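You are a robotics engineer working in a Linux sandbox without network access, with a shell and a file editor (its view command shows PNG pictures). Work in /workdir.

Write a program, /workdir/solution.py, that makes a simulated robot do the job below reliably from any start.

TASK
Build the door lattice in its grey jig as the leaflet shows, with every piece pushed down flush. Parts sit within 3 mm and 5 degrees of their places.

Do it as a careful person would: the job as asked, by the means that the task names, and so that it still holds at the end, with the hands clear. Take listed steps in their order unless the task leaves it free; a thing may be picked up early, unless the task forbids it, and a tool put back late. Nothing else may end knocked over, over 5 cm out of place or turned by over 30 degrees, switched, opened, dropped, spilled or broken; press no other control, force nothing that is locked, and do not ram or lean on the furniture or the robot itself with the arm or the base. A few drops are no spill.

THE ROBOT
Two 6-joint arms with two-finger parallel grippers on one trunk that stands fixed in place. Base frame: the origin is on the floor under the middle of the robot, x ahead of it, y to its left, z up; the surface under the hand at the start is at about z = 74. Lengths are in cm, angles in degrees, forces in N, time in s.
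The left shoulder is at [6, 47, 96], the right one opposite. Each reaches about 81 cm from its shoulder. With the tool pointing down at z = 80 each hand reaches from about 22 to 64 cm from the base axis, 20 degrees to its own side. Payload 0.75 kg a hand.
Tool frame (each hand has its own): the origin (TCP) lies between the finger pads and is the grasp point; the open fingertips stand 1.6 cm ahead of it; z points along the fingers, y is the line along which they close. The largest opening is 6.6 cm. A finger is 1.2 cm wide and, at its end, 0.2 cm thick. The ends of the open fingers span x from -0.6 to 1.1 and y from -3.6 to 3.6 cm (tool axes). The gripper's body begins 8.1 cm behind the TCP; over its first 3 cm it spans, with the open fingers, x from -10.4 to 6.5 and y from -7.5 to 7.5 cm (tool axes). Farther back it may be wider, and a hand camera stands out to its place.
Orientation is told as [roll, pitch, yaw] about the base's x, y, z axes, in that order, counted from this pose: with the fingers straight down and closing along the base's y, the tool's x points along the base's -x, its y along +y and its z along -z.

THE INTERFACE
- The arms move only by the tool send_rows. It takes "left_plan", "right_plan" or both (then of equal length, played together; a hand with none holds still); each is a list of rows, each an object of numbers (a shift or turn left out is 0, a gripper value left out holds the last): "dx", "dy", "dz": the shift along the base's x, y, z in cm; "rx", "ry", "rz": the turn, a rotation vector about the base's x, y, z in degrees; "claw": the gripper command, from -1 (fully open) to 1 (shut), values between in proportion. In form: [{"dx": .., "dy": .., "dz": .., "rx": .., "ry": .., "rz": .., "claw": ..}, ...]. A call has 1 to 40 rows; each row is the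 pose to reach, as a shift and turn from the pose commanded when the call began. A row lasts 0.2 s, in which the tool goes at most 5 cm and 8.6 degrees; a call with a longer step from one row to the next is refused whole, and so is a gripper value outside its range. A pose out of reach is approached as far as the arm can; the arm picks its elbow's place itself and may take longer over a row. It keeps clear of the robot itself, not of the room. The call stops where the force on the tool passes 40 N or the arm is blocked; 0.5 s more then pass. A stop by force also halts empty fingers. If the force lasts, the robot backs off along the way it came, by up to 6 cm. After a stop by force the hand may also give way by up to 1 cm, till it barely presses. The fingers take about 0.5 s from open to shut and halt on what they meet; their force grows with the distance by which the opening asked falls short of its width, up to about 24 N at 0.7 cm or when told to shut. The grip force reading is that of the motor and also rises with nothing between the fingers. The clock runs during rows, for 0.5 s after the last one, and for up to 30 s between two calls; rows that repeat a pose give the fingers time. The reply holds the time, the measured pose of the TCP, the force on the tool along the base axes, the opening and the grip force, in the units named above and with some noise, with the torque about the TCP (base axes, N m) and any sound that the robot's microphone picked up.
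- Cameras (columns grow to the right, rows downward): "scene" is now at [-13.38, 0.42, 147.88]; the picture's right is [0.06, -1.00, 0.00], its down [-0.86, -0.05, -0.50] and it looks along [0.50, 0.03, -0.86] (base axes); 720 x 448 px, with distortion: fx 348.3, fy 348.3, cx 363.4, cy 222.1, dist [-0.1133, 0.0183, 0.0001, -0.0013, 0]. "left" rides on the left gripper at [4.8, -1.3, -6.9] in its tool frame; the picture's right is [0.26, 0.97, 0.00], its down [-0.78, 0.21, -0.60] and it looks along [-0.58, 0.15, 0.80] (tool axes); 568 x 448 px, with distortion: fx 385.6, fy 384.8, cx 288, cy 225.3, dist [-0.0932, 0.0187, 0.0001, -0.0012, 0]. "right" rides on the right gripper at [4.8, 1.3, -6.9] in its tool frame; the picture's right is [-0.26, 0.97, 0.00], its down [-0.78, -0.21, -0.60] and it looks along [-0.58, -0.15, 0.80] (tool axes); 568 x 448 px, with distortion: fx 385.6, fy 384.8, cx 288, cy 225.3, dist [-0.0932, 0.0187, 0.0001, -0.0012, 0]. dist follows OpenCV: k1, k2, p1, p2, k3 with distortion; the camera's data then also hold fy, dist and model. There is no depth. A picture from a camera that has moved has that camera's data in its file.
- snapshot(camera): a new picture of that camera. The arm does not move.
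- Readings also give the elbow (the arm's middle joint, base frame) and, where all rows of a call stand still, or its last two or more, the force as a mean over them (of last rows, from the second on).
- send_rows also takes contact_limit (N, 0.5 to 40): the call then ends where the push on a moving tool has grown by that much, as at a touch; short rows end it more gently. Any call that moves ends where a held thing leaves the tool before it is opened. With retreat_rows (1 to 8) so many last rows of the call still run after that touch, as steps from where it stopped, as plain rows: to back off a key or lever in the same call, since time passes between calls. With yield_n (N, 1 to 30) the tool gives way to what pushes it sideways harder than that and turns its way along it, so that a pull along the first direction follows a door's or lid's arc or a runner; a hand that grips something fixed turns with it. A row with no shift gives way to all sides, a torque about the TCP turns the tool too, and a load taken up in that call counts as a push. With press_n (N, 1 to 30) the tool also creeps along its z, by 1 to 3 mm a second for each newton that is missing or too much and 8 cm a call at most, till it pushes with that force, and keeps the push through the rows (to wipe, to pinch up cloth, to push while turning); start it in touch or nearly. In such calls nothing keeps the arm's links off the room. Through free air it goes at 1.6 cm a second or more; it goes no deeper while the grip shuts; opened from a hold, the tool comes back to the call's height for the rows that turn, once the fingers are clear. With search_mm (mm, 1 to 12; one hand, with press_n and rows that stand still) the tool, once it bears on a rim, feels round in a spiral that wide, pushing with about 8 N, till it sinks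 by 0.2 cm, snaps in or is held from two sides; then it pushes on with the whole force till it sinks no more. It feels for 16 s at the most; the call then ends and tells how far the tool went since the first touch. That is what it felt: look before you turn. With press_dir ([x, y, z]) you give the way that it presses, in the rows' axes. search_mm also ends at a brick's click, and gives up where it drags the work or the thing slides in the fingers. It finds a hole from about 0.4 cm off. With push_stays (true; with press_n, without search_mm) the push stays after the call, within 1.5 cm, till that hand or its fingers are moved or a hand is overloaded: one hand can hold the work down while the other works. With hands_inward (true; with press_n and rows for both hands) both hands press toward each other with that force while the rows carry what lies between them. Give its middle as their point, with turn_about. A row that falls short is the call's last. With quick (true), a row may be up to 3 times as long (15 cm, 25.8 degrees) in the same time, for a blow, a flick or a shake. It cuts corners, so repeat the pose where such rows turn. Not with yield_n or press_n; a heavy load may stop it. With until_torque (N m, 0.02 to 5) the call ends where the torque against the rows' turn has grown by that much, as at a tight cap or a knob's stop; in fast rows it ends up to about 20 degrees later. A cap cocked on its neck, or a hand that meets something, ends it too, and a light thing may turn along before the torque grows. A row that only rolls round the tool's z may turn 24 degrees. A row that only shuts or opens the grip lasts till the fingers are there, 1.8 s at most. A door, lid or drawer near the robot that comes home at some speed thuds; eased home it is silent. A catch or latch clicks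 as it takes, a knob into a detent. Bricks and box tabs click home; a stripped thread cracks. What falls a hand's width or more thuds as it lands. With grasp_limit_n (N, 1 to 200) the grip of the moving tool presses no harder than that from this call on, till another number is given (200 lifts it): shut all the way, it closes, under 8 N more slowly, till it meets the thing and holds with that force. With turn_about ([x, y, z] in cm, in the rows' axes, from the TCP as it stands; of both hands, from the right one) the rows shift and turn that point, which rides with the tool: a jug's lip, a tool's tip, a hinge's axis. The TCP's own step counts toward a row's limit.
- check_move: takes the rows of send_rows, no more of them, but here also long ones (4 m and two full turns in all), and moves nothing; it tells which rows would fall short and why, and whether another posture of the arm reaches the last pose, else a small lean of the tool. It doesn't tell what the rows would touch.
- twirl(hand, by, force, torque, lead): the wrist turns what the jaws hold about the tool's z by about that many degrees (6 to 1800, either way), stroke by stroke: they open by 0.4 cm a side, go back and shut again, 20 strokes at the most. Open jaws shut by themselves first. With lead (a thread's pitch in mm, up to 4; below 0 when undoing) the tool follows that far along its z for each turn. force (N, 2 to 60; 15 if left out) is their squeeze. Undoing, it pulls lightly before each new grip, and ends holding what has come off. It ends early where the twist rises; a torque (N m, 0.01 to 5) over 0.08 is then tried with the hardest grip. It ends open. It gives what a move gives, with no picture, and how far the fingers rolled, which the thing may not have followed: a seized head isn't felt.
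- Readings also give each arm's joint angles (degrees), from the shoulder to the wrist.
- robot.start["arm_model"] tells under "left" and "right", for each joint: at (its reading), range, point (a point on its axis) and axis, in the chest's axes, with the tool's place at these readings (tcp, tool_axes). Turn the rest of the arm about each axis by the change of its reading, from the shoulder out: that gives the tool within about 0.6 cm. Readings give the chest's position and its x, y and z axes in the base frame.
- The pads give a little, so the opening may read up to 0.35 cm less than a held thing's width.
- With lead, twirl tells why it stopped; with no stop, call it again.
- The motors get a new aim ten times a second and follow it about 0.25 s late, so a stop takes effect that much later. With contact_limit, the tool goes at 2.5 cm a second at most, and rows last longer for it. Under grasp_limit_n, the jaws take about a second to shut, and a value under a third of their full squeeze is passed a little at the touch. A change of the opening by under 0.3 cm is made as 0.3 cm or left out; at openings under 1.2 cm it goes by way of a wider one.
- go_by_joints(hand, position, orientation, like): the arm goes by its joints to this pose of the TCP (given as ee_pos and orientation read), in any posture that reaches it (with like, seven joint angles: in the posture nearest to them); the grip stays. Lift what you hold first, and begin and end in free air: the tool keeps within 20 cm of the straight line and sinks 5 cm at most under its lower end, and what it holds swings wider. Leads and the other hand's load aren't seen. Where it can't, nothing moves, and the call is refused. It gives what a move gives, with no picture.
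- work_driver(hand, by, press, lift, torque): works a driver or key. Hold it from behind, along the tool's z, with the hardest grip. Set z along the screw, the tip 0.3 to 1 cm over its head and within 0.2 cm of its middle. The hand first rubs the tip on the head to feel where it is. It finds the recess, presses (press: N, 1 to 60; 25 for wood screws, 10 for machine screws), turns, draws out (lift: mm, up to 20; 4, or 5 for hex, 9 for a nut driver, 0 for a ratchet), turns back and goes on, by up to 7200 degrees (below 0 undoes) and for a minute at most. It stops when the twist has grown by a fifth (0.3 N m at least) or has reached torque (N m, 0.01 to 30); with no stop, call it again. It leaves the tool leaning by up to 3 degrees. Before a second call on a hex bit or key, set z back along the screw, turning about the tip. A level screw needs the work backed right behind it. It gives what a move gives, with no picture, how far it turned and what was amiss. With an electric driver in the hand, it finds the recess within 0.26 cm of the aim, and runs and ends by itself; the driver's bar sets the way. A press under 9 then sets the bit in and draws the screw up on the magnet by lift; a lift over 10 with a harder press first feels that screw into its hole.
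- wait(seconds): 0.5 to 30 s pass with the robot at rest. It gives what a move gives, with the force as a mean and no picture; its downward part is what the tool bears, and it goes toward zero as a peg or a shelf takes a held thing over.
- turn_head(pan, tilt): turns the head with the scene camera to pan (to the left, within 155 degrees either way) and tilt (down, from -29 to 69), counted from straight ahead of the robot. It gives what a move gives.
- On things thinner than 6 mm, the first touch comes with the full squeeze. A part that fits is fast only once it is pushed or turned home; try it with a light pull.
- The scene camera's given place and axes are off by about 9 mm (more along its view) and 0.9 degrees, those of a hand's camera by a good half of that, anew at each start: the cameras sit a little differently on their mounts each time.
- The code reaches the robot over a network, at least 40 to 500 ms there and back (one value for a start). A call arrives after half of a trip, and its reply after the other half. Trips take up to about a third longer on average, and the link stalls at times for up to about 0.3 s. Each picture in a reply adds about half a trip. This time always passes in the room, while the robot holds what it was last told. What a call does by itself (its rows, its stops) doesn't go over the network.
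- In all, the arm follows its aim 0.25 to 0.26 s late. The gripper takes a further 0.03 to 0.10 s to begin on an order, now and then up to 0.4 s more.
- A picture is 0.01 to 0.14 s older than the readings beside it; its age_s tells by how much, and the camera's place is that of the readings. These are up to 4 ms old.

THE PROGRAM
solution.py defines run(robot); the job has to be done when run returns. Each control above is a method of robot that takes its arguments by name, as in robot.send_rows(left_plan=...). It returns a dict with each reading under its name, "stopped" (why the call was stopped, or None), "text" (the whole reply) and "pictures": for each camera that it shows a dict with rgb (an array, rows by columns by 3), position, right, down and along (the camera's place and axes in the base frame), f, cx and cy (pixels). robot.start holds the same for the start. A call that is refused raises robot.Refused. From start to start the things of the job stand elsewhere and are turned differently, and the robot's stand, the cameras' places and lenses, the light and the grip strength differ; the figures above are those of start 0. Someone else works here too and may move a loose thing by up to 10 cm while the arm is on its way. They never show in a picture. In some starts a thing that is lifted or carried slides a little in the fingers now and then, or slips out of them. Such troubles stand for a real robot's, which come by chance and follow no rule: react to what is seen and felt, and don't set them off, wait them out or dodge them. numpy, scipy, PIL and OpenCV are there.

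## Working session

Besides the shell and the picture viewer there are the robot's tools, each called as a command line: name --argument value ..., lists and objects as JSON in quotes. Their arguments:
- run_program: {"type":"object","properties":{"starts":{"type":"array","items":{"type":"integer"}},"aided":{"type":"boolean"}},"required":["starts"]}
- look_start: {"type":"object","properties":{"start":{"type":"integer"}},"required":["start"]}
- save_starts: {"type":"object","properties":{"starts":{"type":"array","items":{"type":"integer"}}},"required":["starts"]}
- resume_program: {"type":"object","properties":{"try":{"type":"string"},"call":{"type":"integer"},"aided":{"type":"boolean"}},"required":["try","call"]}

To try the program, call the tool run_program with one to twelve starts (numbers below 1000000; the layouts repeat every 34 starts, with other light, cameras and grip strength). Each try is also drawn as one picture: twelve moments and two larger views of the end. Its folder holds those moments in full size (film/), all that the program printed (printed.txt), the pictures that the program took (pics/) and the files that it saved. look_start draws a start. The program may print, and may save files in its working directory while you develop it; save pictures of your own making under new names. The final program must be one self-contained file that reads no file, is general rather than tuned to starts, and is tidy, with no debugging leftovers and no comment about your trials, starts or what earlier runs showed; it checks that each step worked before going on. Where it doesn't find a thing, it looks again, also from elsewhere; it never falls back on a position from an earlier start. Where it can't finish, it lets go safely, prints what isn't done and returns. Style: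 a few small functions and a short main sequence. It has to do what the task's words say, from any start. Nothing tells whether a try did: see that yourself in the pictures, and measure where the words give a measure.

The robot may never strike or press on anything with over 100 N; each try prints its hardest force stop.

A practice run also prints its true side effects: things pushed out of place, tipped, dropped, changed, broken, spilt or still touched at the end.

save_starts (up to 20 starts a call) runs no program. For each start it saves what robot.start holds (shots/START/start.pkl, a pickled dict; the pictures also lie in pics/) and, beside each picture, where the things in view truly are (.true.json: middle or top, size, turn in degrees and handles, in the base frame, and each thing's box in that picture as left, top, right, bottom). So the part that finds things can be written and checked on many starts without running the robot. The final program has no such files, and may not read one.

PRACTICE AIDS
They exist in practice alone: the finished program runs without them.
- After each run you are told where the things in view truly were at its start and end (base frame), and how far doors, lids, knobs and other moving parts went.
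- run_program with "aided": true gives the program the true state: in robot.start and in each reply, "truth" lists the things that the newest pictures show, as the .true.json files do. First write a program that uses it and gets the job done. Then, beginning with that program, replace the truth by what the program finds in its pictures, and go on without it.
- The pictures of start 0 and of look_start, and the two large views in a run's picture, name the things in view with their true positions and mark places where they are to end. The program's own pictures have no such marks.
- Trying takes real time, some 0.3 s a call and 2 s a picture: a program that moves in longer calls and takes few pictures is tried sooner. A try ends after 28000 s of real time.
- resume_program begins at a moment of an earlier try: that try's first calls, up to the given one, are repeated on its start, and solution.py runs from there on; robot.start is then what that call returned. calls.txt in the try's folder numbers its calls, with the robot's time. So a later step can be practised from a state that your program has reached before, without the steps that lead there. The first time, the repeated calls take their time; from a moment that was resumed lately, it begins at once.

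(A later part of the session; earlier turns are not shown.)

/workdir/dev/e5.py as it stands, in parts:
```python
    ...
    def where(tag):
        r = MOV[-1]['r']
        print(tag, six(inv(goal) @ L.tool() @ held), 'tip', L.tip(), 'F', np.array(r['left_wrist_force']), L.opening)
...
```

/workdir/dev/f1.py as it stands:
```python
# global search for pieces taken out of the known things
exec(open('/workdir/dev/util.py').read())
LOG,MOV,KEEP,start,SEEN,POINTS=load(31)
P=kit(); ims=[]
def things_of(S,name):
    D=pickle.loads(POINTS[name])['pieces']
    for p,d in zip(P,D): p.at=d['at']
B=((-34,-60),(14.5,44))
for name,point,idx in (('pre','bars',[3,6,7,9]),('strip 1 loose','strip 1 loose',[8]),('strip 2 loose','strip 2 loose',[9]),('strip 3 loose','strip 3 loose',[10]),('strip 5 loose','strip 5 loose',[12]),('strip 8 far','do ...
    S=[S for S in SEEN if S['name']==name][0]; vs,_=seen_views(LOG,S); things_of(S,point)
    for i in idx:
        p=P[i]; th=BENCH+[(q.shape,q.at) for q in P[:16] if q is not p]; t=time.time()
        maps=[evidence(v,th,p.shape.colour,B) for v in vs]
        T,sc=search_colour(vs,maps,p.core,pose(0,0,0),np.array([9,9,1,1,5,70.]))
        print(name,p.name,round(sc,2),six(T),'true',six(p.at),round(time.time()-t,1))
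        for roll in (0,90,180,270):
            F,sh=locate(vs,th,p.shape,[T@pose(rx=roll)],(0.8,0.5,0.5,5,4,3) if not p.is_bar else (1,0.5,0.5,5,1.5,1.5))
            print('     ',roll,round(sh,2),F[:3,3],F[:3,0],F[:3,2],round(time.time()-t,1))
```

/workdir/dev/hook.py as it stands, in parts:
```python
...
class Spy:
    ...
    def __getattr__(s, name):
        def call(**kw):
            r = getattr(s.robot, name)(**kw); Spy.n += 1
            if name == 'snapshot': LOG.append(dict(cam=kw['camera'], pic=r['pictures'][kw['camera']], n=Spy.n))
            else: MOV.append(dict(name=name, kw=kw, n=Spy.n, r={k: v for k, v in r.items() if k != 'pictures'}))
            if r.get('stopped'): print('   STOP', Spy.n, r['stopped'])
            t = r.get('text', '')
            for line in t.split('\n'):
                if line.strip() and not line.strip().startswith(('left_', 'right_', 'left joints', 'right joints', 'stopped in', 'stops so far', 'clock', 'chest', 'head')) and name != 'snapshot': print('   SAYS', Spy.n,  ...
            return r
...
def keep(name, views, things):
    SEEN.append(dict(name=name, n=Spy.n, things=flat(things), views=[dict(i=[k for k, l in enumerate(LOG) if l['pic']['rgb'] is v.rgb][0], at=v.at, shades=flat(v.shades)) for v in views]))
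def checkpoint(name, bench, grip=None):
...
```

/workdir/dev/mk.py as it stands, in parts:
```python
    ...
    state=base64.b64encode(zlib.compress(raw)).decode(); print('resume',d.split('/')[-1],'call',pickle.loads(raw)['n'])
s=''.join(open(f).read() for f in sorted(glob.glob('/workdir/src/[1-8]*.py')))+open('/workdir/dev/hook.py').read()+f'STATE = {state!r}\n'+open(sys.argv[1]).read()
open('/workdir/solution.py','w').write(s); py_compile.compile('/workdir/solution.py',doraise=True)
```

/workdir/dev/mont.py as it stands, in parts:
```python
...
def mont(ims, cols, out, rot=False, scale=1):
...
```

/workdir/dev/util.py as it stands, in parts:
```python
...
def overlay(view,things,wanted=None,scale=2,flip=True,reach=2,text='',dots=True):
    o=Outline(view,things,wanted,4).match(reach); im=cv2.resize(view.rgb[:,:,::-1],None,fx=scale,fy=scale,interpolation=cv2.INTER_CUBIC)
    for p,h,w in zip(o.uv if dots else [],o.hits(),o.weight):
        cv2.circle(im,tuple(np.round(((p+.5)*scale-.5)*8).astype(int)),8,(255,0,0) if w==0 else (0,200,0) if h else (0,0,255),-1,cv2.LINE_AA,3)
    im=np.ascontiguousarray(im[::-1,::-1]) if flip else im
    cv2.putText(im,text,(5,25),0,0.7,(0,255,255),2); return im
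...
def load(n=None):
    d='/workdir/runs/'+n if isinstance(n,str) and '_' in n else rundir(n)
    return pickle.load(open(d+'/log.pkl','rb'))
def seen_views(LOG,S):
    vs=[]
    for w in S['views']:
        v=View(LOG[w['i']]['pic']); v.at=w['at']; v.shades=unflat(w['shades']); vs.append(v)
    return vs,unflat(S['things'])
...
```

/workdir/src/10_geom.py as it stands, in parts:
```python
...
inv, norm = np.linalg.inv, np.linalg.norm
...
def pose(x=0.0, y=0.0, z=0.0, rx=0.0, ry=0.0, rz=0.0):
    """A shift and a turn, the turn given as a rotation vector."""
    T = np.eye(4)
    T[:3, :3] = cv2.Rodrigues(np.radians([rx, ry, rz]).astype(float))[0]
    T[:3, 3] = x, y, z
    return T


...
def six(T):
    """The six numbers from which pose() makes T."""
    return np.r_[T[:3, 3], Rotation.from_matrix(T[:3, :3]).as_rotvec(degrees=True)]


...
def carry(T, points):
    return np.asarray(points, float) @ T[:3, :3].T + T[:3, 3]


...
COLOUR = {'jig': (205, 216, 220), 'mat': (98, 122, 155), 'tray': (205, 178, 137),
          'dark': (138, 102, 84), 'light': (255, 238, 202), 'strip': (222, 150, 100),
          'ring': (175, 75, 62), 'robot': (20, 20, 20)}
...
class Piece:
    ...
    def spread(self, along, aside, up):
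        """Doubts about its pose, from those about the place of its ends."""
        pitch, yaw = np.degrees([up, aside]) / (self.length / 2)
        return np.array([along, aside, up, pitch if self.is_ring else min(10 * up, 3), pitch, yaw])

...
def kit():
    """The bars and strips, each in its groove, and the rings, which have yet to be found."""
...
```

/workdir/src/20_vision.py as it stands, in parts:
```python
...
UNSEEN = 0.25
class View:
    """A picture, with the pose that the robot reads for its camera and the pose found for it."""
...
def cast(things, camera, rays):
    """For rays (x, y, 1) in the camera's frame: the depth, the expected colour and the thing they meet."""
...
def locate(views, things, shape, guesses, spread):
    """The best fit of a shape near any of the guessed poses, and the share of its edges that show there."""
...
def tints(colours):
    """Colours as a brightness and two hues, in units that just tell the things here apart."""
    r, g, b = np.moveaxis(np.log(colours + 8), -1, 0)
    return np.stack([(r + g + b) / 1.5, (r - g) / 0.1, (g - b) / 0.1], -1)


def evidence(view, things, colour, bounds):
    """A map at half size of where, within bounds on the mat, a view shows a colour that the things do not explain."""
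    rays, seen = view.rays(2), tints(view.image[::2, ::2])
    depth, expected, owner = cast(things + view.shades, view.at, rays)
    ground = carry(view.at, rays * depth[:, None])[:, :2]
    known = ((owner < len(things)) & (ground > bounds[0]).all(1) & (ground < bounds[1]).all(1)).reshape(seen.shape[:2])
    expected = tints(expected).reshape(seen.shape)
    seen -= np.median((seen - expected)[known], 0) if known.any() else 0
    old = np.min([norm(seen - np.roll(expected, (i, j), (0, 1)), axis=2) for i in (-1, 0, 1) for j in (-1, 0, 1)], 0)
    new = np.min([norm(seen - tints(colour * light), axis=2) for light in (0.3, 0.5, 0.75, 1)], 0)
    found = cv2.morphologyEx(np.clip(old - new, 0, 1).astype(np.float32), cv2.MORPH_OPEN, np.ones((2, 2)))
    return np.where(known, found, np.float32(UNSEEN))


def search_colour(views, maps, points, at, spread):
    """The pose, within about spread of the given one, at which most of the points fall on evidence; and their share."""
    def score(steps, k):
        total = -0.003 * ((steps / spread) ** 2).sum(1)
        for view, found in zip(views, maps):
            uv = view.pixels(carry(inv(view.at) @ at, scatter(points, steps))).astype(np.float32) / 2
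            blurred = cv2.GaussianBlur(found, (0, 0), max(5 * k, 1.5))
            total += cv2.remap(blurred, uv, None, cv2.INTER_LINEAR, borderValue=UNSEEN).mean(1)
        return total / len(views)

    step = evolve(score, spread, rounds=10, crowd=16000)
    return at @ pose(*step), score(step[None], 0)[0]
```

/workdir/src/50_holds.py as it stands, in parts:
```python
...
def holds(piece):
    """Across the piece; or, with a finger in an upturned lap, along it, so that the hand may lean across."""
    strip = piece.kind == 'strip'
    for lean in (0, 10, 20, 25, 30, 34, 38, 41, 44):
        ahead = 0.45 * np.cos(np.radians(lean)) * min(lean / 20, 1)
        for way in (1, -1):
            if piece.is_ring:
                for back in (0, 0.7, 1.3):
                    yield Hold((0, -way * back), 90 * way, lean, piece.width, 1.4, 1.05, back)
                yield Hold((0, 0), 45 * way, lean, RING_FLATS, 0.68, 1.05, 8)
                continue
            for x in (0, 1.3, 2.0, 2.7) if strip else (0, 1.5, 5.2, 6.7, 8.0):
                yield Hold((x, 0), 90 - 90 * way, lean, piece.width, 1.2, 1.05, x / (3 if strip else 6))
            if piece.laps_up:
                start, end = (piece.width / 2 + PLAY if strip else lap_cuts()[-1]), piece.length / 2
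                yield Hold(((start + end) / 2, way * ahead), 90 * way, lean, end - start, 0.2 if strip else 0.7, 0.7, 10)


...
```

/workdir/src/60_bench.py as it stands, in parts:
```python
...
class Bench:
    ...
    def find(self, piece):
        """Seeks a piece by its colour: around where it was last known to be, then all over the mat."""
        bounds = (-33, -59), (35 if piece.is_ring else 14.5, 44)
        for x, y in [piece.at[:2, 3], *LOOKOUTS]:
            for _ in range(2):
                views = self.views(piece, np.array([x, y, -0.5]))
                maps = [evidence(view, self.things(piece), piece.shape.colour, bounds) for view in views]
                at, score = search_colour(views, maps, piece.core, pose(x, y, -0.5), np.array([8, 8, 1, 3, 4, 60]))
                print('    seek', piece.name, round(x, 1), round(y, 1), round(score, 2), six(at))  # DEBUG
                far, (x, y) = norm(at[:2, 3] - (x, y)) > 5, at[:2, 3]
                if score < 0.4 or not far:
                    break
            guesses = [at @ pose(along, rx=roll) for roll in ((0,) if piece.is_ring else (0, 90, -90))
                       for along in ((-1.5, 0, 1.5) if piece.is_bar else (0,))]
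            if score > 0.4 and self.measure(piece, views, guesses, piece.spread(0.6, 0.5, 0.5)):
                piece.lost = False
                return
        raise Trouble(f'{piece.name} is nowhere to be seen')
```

```bash
cd /workdir && python3 - <<'EOF'
def sub(path, old, new, count=1):
    s=open(path).read(); assert old in s, (path, old); open(path,'w').write(s.replace(old,new,count))
v='src/20_vision.py'
s=open(v).read(); i=s.index('def evidence('); j=s.index('def search_colour')
s=s[:i]+'''def evidence(view, things, kind):
    """A map at half size of where a view shows the colour of a kind of piece, though no known thing has it there."""
    def unlike(colour):
        return np.min([norm(seen - tints(np.multiply(colour, light)), axis=2) for light in (0.3, 0.5, 0.75, 1)], 0)

    rays, seen = view.rays(2), tints(view.image[::2, ::2])
    depth, expected, owner = cast(things + view.shades, view.at, rays)
    x, y, _ = carry(view.at, rays * depth[:, None]).T
    on_mat = (x > -33) & (x < (35 if kind == 'ring' else 14.5)) & (y > -59) & (y < 44)
    known, expected = ((owner < len(things)) & on_mat).reshape(seen.shape[:2]), tints(expected).reshape(seen.shape)
    seen -= np.median((seen - expected)[known], 0) if known.any() else 0
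    rivals = [norm(seen - np.roll(expected, (i, j), (0, 1)), axis=2) for i in (-1, 0, 1) for j in (-1, 0, 1)]
    rivals.append(unlike(COLOUR['strip' if kind == 'ring' else 'ring']))
    found = np.clip(np.min(rivals, 0) - unlike(COLOUR[kind]), 0, 1).astype(np.float32)
    return np.where(known, cv2.morphologyEx(found, cv2.MORPH_OPEN, np.ones((2, 2))), np.float32(UNSEEN))


'''+s[j:]
open(v,'w').write(s)
b='src/60_bench.py'
sub(b,'''        bounds = (-33, -59), (35 if piece.is_ring else 14.5, 44)
''','')
sub(b,"piece.shape.colour, bounds)","piece.kind)")
sub('src/50_holds.py',"for x in (0, 1.3, 2.0, 2.7) if strip","for x in (1.0 * piece.laps_up, 1.4, 2.0, 2.7) if strip")
h='dev/hook.py'
sub(h,"LOG.append(dict(cam=kw['camera'], pic=r['pictures'][kw['camera']], n=Spy.n))","pic = r['pictures'][kw['camera']]; LOG.append(dict(cam=kw['camera'], pic={k: v for k, v in pic.items() if k != 'rgb'}, n=Spy.n, key=pic['rgb'][::40, ::40].tobytes()))")
sub(h,"else: MOV.append(dict(name=name, kw=kw, n=Spy.n, r={k: v for k, v in r.items() if k != 'pictures'}))","else: MOV.append(dict(name=name, n=Spy.n, r={k: v for k, v in r.items() if k.endswith(('pos', 'force', 'width', 'clock'))}))")
sub(h,"if l['pic']['rgb'] is v.rgb][0]","if l['key'] == v.rgb[::40, ::40].tobytes()][-1]")
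sub(h,"    SEEN.append(dict(","    print('      #', len(SEEN), 'call', Spy.n)\n    SEEN.append(dict(")
u='dev/util.py'
sub(u,"    return pickle.load(open(d+'/log.pkl','rb'))","""    L=pickle.load(open(d+'/log.pkl','rb'))
    for l in L[0]: l['file']=f"{d}/pics/{l['n']:03d}_{l['cam']}.png"
    return L
def picture(l):
    return l['pic'] if 'rgb' in l['pic'] else dict(l['pic'],rgb=cv2.imread(l['file'])[:,:,::-1].copy())""")
sub(u,"View(LOG[w['i']]['pic'])","View(picture(LOG[w['i']]))")
EOF
sed -i 's/p.shape.colour,B/p.kind/' dev/f1.py
cat > dev/f2.py <<'EOF'
exec(open('/workdir/dev/util.py').read())
LOG,MOV,KEEP,start,SEEN,POINTS=load(31)
l=LOG[-1]; print(l['n'], np.abs(cv2.imread(l['file'])[:,:,::-1].astype(int)-l['pic']['rgb']).max())
# rings in recorded right-hand views
P=kit(); p=P[16]; ims=[]
for S in SEEN:
    if 'before' not in S['name']: continue
    vs,th=seen_views(LOG,S); m=evidence(vs[0],th,'ring'); m2=evidence(vs[0],th,'strip')
    if (m>.9).sum()<150: continue
    T,sc=search_colour(vs,[m],p.core,pose(0,-35,-1.3),np.array([8,8,.01,.1,.1,60.]))
    F,sh=locate(vs,th,p.shape,[T],p.spread(.6,.5,.02)); print(S['name'],sc,six(T),six(F),sh)
    ims+=[overlay(vs[0],th+[(p.shape,F)],[len(th)],1)]+[cv2.resize(cv2.cvtColor((x*255).astype(np.uint8),cv2.COLOR_GRAY2BGR),None,fx=2,fy=2)[::-1,::-1].copy() for x in (m,m2)]
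    rays=vs[0].rays(2); d,c,o=cast(th+[(p.shape,F)]+vs[0].shades,vs[0].at,rays); seen=vs[0].image[::2,::2].reshape(-1,3)
    for lab,l in (('top',1.0),('side',0.5)):
        k=(o==len(th))&(norm(c-np.array(COLOUR['ring'])*l,axis=1)<6); print('   ',lab,k.sum(),np.median(seen[k],0),np.median(tints(seen[k]),0), tints(np.array(COLOUR['ring'])*l), 'tray',np.median(seen[o==1],0))
mont(ims[:9],3,'/workdir/tmp/s.png')
EOF
python3 dev/f2.py; df -h /workdir | tail -1; du -sh runs
```

```text
/dev/vda        252G  2.3G   79G   3% /
799M	runs[ WARN:0@0.622] global loadsave.cpp:275 findDecoder imread_('/workdir/runs/031_start0/pics/1104_right.png'): can't open/read file: check file path/integrity
Traceback (most recent call last):
  File "/workdir/dev/f2.py", line 3, in <module>
    l=LOG[-1]; print(l['n'], np.abs(cv2.imread(l['file'])[:,:,::-1].astype(int)-l['pic']['rgb']).max())
                                    ~~~~~~~~~~~~~~~~~~~~~^^^^^^^^^^
TypeError: 'NoneType' object is not subscriptable
```

View /workdir/tmp/s.png

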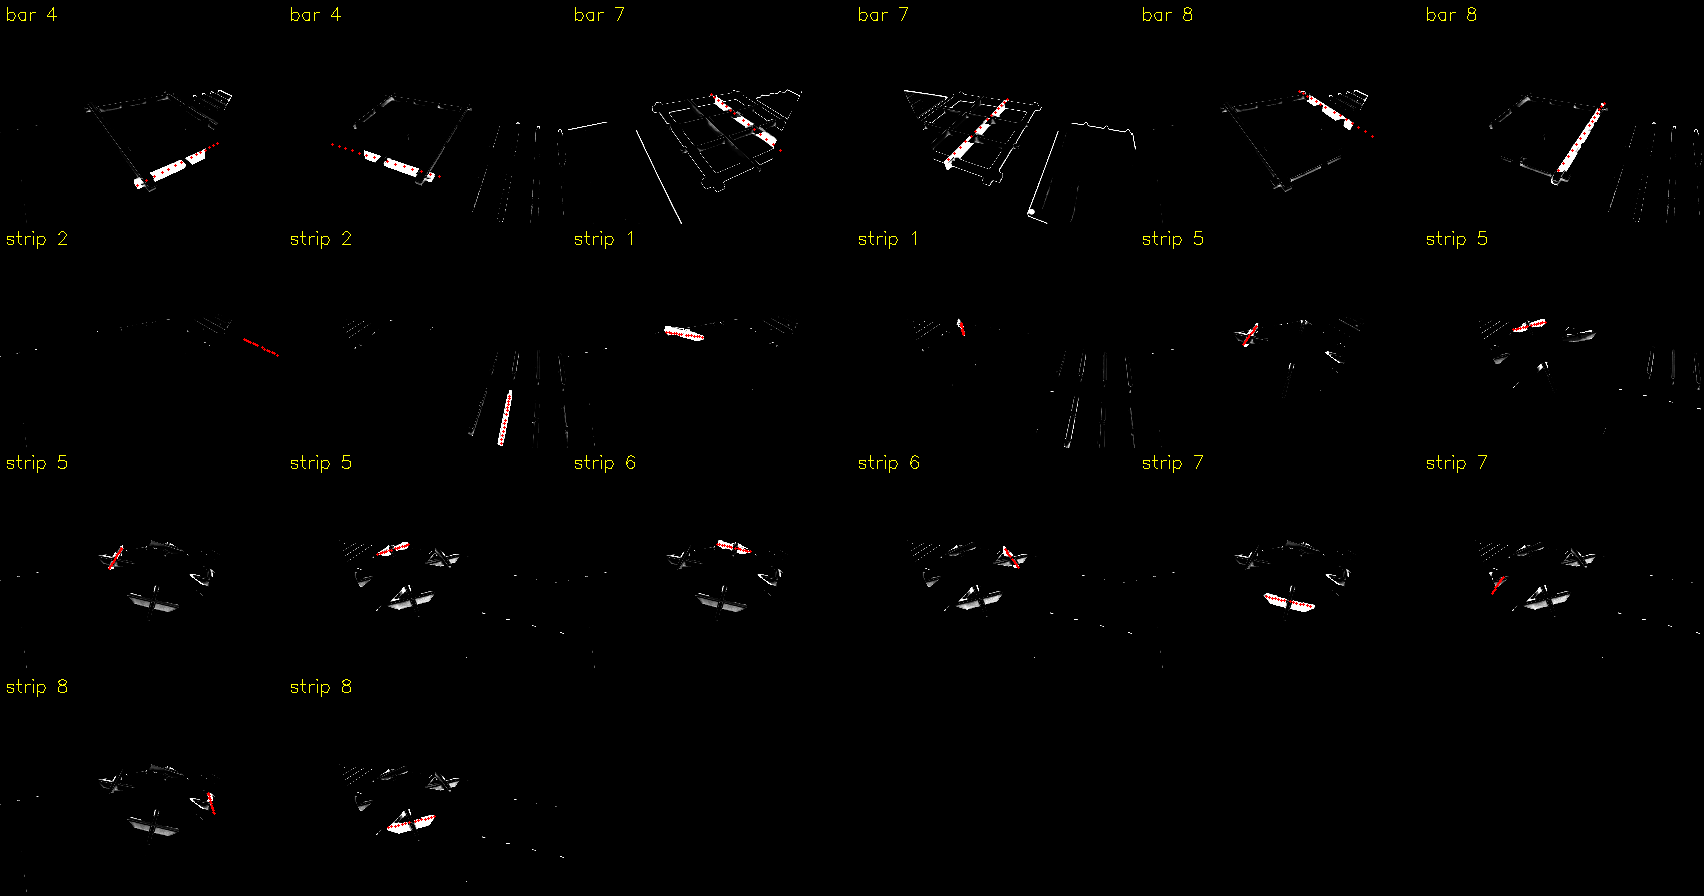

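```bash
cd /workdir && ls && ls dev src runs | head -120 && cat dev/hook.py dev/util.py dev/mk.py dev/e11.py
```

```text
__pycache__
dev
pics
runs
shots
solution.py
src
start0
tmp
dev:
a10.py
a11.py
a12.py
a13.py
a14.py
a5.py
a6.py
a7.py
a8.py
a9.py
an1.py
an2.py
an3.py
an4.py
base0.py
base1.py
c1.py
cam.py
e1.py
e10.py
e11.py
e2.py
e3.py
e4.py
e5.py
e6.py
e7.py
e8.py
e9.py
edge.py
f1.py
f2.py
fit1.py
fit2.py
fit3.py
fit4.py
fit5.py
fr.py
fr2.py
fr3.py
hook.py
j1.py
j2.py
kin.py
m1.py
m2.py
mk.py
mk.sh
mock.py
mont.py
p1.py
p2.py
pp.sh
r1.py
seen.py
showlog.py
util.py
z2.py
zoom.py

runs:
001_start0
003_start0
004_start0
005_start0
006_start0
007_start0
008_start0
009_start0
009_start1
010_start2
010_start3
010_start4
010_start5
010_start6
010_start7
010_start8
010_start9
011_start2
012_start2
013_start0
014_start0
015_start0
016_start0
017_start0
018_start0
019_start0
020_start0
021_start0
022_start0
023_start0
024_start0
025_start0
026_start0
027_start0
028_start0
029_start0
030_start0
031_start0

src:
10_geom.py
20_vision.py
30_arm.py
40_survey.py
50_holds.py
60_bench.py
70_moves.py
80_main.py


import pickle, time, base64, zlib
LOG, MOV, KEEP, SEEN, POINTS = [], [], {}, [], {}
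class Spy:
    n = 0
    def __init__(s, robot): s.robot, s.start, s.Refused = robot, robot.start, robot.Refused
    def __getattr__(s, name):
        def call(**kw):
            r = getattr(s.robot, name)(**kw); Spy.n += 1
            if name == 'snapshot': pic = r['pictures'][kw['camera']]; LOG.append(dict(cam=kw['camera'], pic={k: v for k, v in pic.items() if k != 'rgb'}, n=Spy.n, key=pic['rgb'][::40, ::40].tobytes()))
            else: MOV.append(dict(name=name, n=Spy.n, r={k: v for k, v in r.items() if k.endswith(('pos', 'force', 'width', 'clock'))}))
            if r.get('stopped'): print('   STOP', Spy.n, r['stopped'])
            t = r.get('text', '')
            for line in t.split('\n'):
                if line.strip() and not line.strip().startswith(('left_', 'right_', 'left joints', 'right joints', 'stopped in', 'stops so far', 'clock', 'chest', 'head')) and name != 'snapshot': print('   SAYS', Spy.n, line[:200])
            return r
        return call
np.set_printoptions(precision=2, suppress=True, linewidth=220)
def flat(things): return [(vars(s), at) for s, at in things]
def keep(name, views, things):
    print('      #', len(SEEN), 'call', Spy.n)
    SEEN.append(dict(name=name, n=Spy.n, things=flat(things), views=[dict(i=[k for k, l in enumerate(LOG) if l['key'] == v.rgb[::40, ::40].tobytes()][-1], at=v.at, shades=flat(v.shades)) for v in views]))
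def checkpoint(name, bench, grip=None):
    while name in POINTS: name += '+'
    POINTS[name] = pickle.dumps(dict(n=Spy.n, grip=grip and dict(piece=bench.pieces.index(grip.piece), arm=bench.arms.index(grip.arm), hold=vars(grip.hold), goal=grip.goal, held=grip.held), arms=[{k: v for k, v in vars(a).items() if k != 'robot'} for a in bench.arms],
                                     pieces=[dict(at=p.at, lost=p.lost) for p in bench.pieces]))
    print('POINT', name, Spy.n)
def restore(robot):
    if STATE is None: return None
    S = pickle.loads(zlib.decompress(base64.b64decode(STATE))); Spy.n = S['n']
    b = Bench.__new__(Bench); b.robot = robot; b.arms = []; b.pieces = []
    for d in S['arms']:
        a = Arm.__new__(Arm); a.strain = np.zeros(6); a.stopped = False; a.posture = list(robot.start[d['side'] + '_joint angles']); vars(a).update(d); a.robot = robot; b.arms.append(a)
    b.pieces = kit()
    for p, d in zip(b.pieces, S['pieces']): p.at = d['at']; p.lost = d.get('lost', False)
    if S.get('grip'):
        d = S['grip']; h = Hold.__new__(Hold); vars(h).update(d['hold'])
        b.grip = Grip(b, b.pieces[d['piece']], Leg(0, b.arms[d['arm']], h, None, d['goal'])); b.grip.held = d['held']
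    return b
def run(robot):
    try: main(Spy(robot))
    except Exception:
        import traceback; print('CRASH', traceback.format_exc())
    finally: pickle.dump((LOG, MOV, KEEP, robot.start, SEEN, POINTS), open('log.pkl', 'wb'))
import glob,pickle,sys,time
for f in sorted(glob.glob('/workdir/src/[1-8]*.py')): exec(compile(open(f).read(),f,'exec'))
sys.path.insert(0,'/workdir/dev')
from mont import mont, plot
np.set_printoptions(precision=2,suppress=True,linewidth=220)
def rundir(n=None):
    return sorted(glob.glob('/workdir/runs/*_*'),key=lambda s:int(s.split('/')[-1].split('_')[0]))[-1] if n in (None,'-') else glob.glob(f'/workdir/runs/{int(n):03d}_*')[0]
def overlay(view,things,wanted=None,scale=2,flip=True,reach=2,text='',dots=True):
    o=Outline(view,things,wanted,4).match(reach); im=cv2.resize(view.rgb[:,:,::-1],None,fx=scale,fy=scale,interpolation=cv2.INTER_CUBIC)
    for p,h,w in zip(o.uv if dots else [],o.hits(),o.weight):
        cv2.circle(im,tuple(np.round(((p+.5)*scale-.5)*8).astype(int)),8,(255,0,0) if w==0 else (0,200,0) if h else (0,0,255),-1,cv2.LINE_AA,3)
    im=np.ascontiguousarray(im[::-1,::-1]) if flip else im
    cv2.putText(im,text,(5,25),0,0.7,(0,255,255),2); return im
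def unflat(L):
    out=[]
    for d,at in L:
        s=Shape.__new__(Shape); vars(s).update(d); out.append((s,at))
    return out
def load(n=None):
    d='/workdir/runs/'+n if isinstance(n,str) and '_' in n else rundir(n)
    L=pickle.load(open(d+'/log.pkl','rb'))
    for l in L[0]: l['file']=f"{d}/pics/{l['n']:03d}_{l['cam']}.png"
    return L
def picture(l):
    return l['pic'] if 'rgb' in l['pic'] else dict(l['pic'],rgb=cv2.imread(l['file'])[:,:,::-1].copy())
def seen_views(LOG,S):
    vs=[]
    for w in S['views']:
        v=View(picture(LOG[w['i']])); v.at=w['at']; v.shades=unflat(w['shades']); vs.append(v)
    return vs,unflat(S['things'])
def keep(*a): pass
# mk.py experiment [run point]
import sys,glob,pickle,base64,zlib,py_compile
state=None
if len(sys.argv)>2:
    d=glob.glob(f'/workdir/runs/{int(sys.argv[2]):03d}_*')[0] if '_' not in sys.argv[2] else '/workdir/runs/'+sys.argv[2]
    raw=pickle.load(open(d+'/log.pkl','rb'))[5][sys.argv[3]]
    state=base64.b64encode(zlib.compress(raw)).decode(); print('resume',d.split('/')[-1],'call',pickle.loads(raw)['n'])
s=''.join(open(f).read() for f in sorted(glob.glob('/workdir/src/[1-8]*.py')))+open('/workdir/dev/hook.py').read()+f'STATE = {state!r}\n'+open(sys.argv[1]).read()
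open('/workdir/solution.py','w').write(s); py_compile.compile('/workdir/solution.py',doraise=True)
def main(robot):
    b = restore(robot)
    if b is None:
        b = Bench(robot); b.survey(); checkpoint('cal', b)
    try: build(b); print('ALL DONE')
    except Trouble as t: print('GAVE UP', t)
    b.clear()
```

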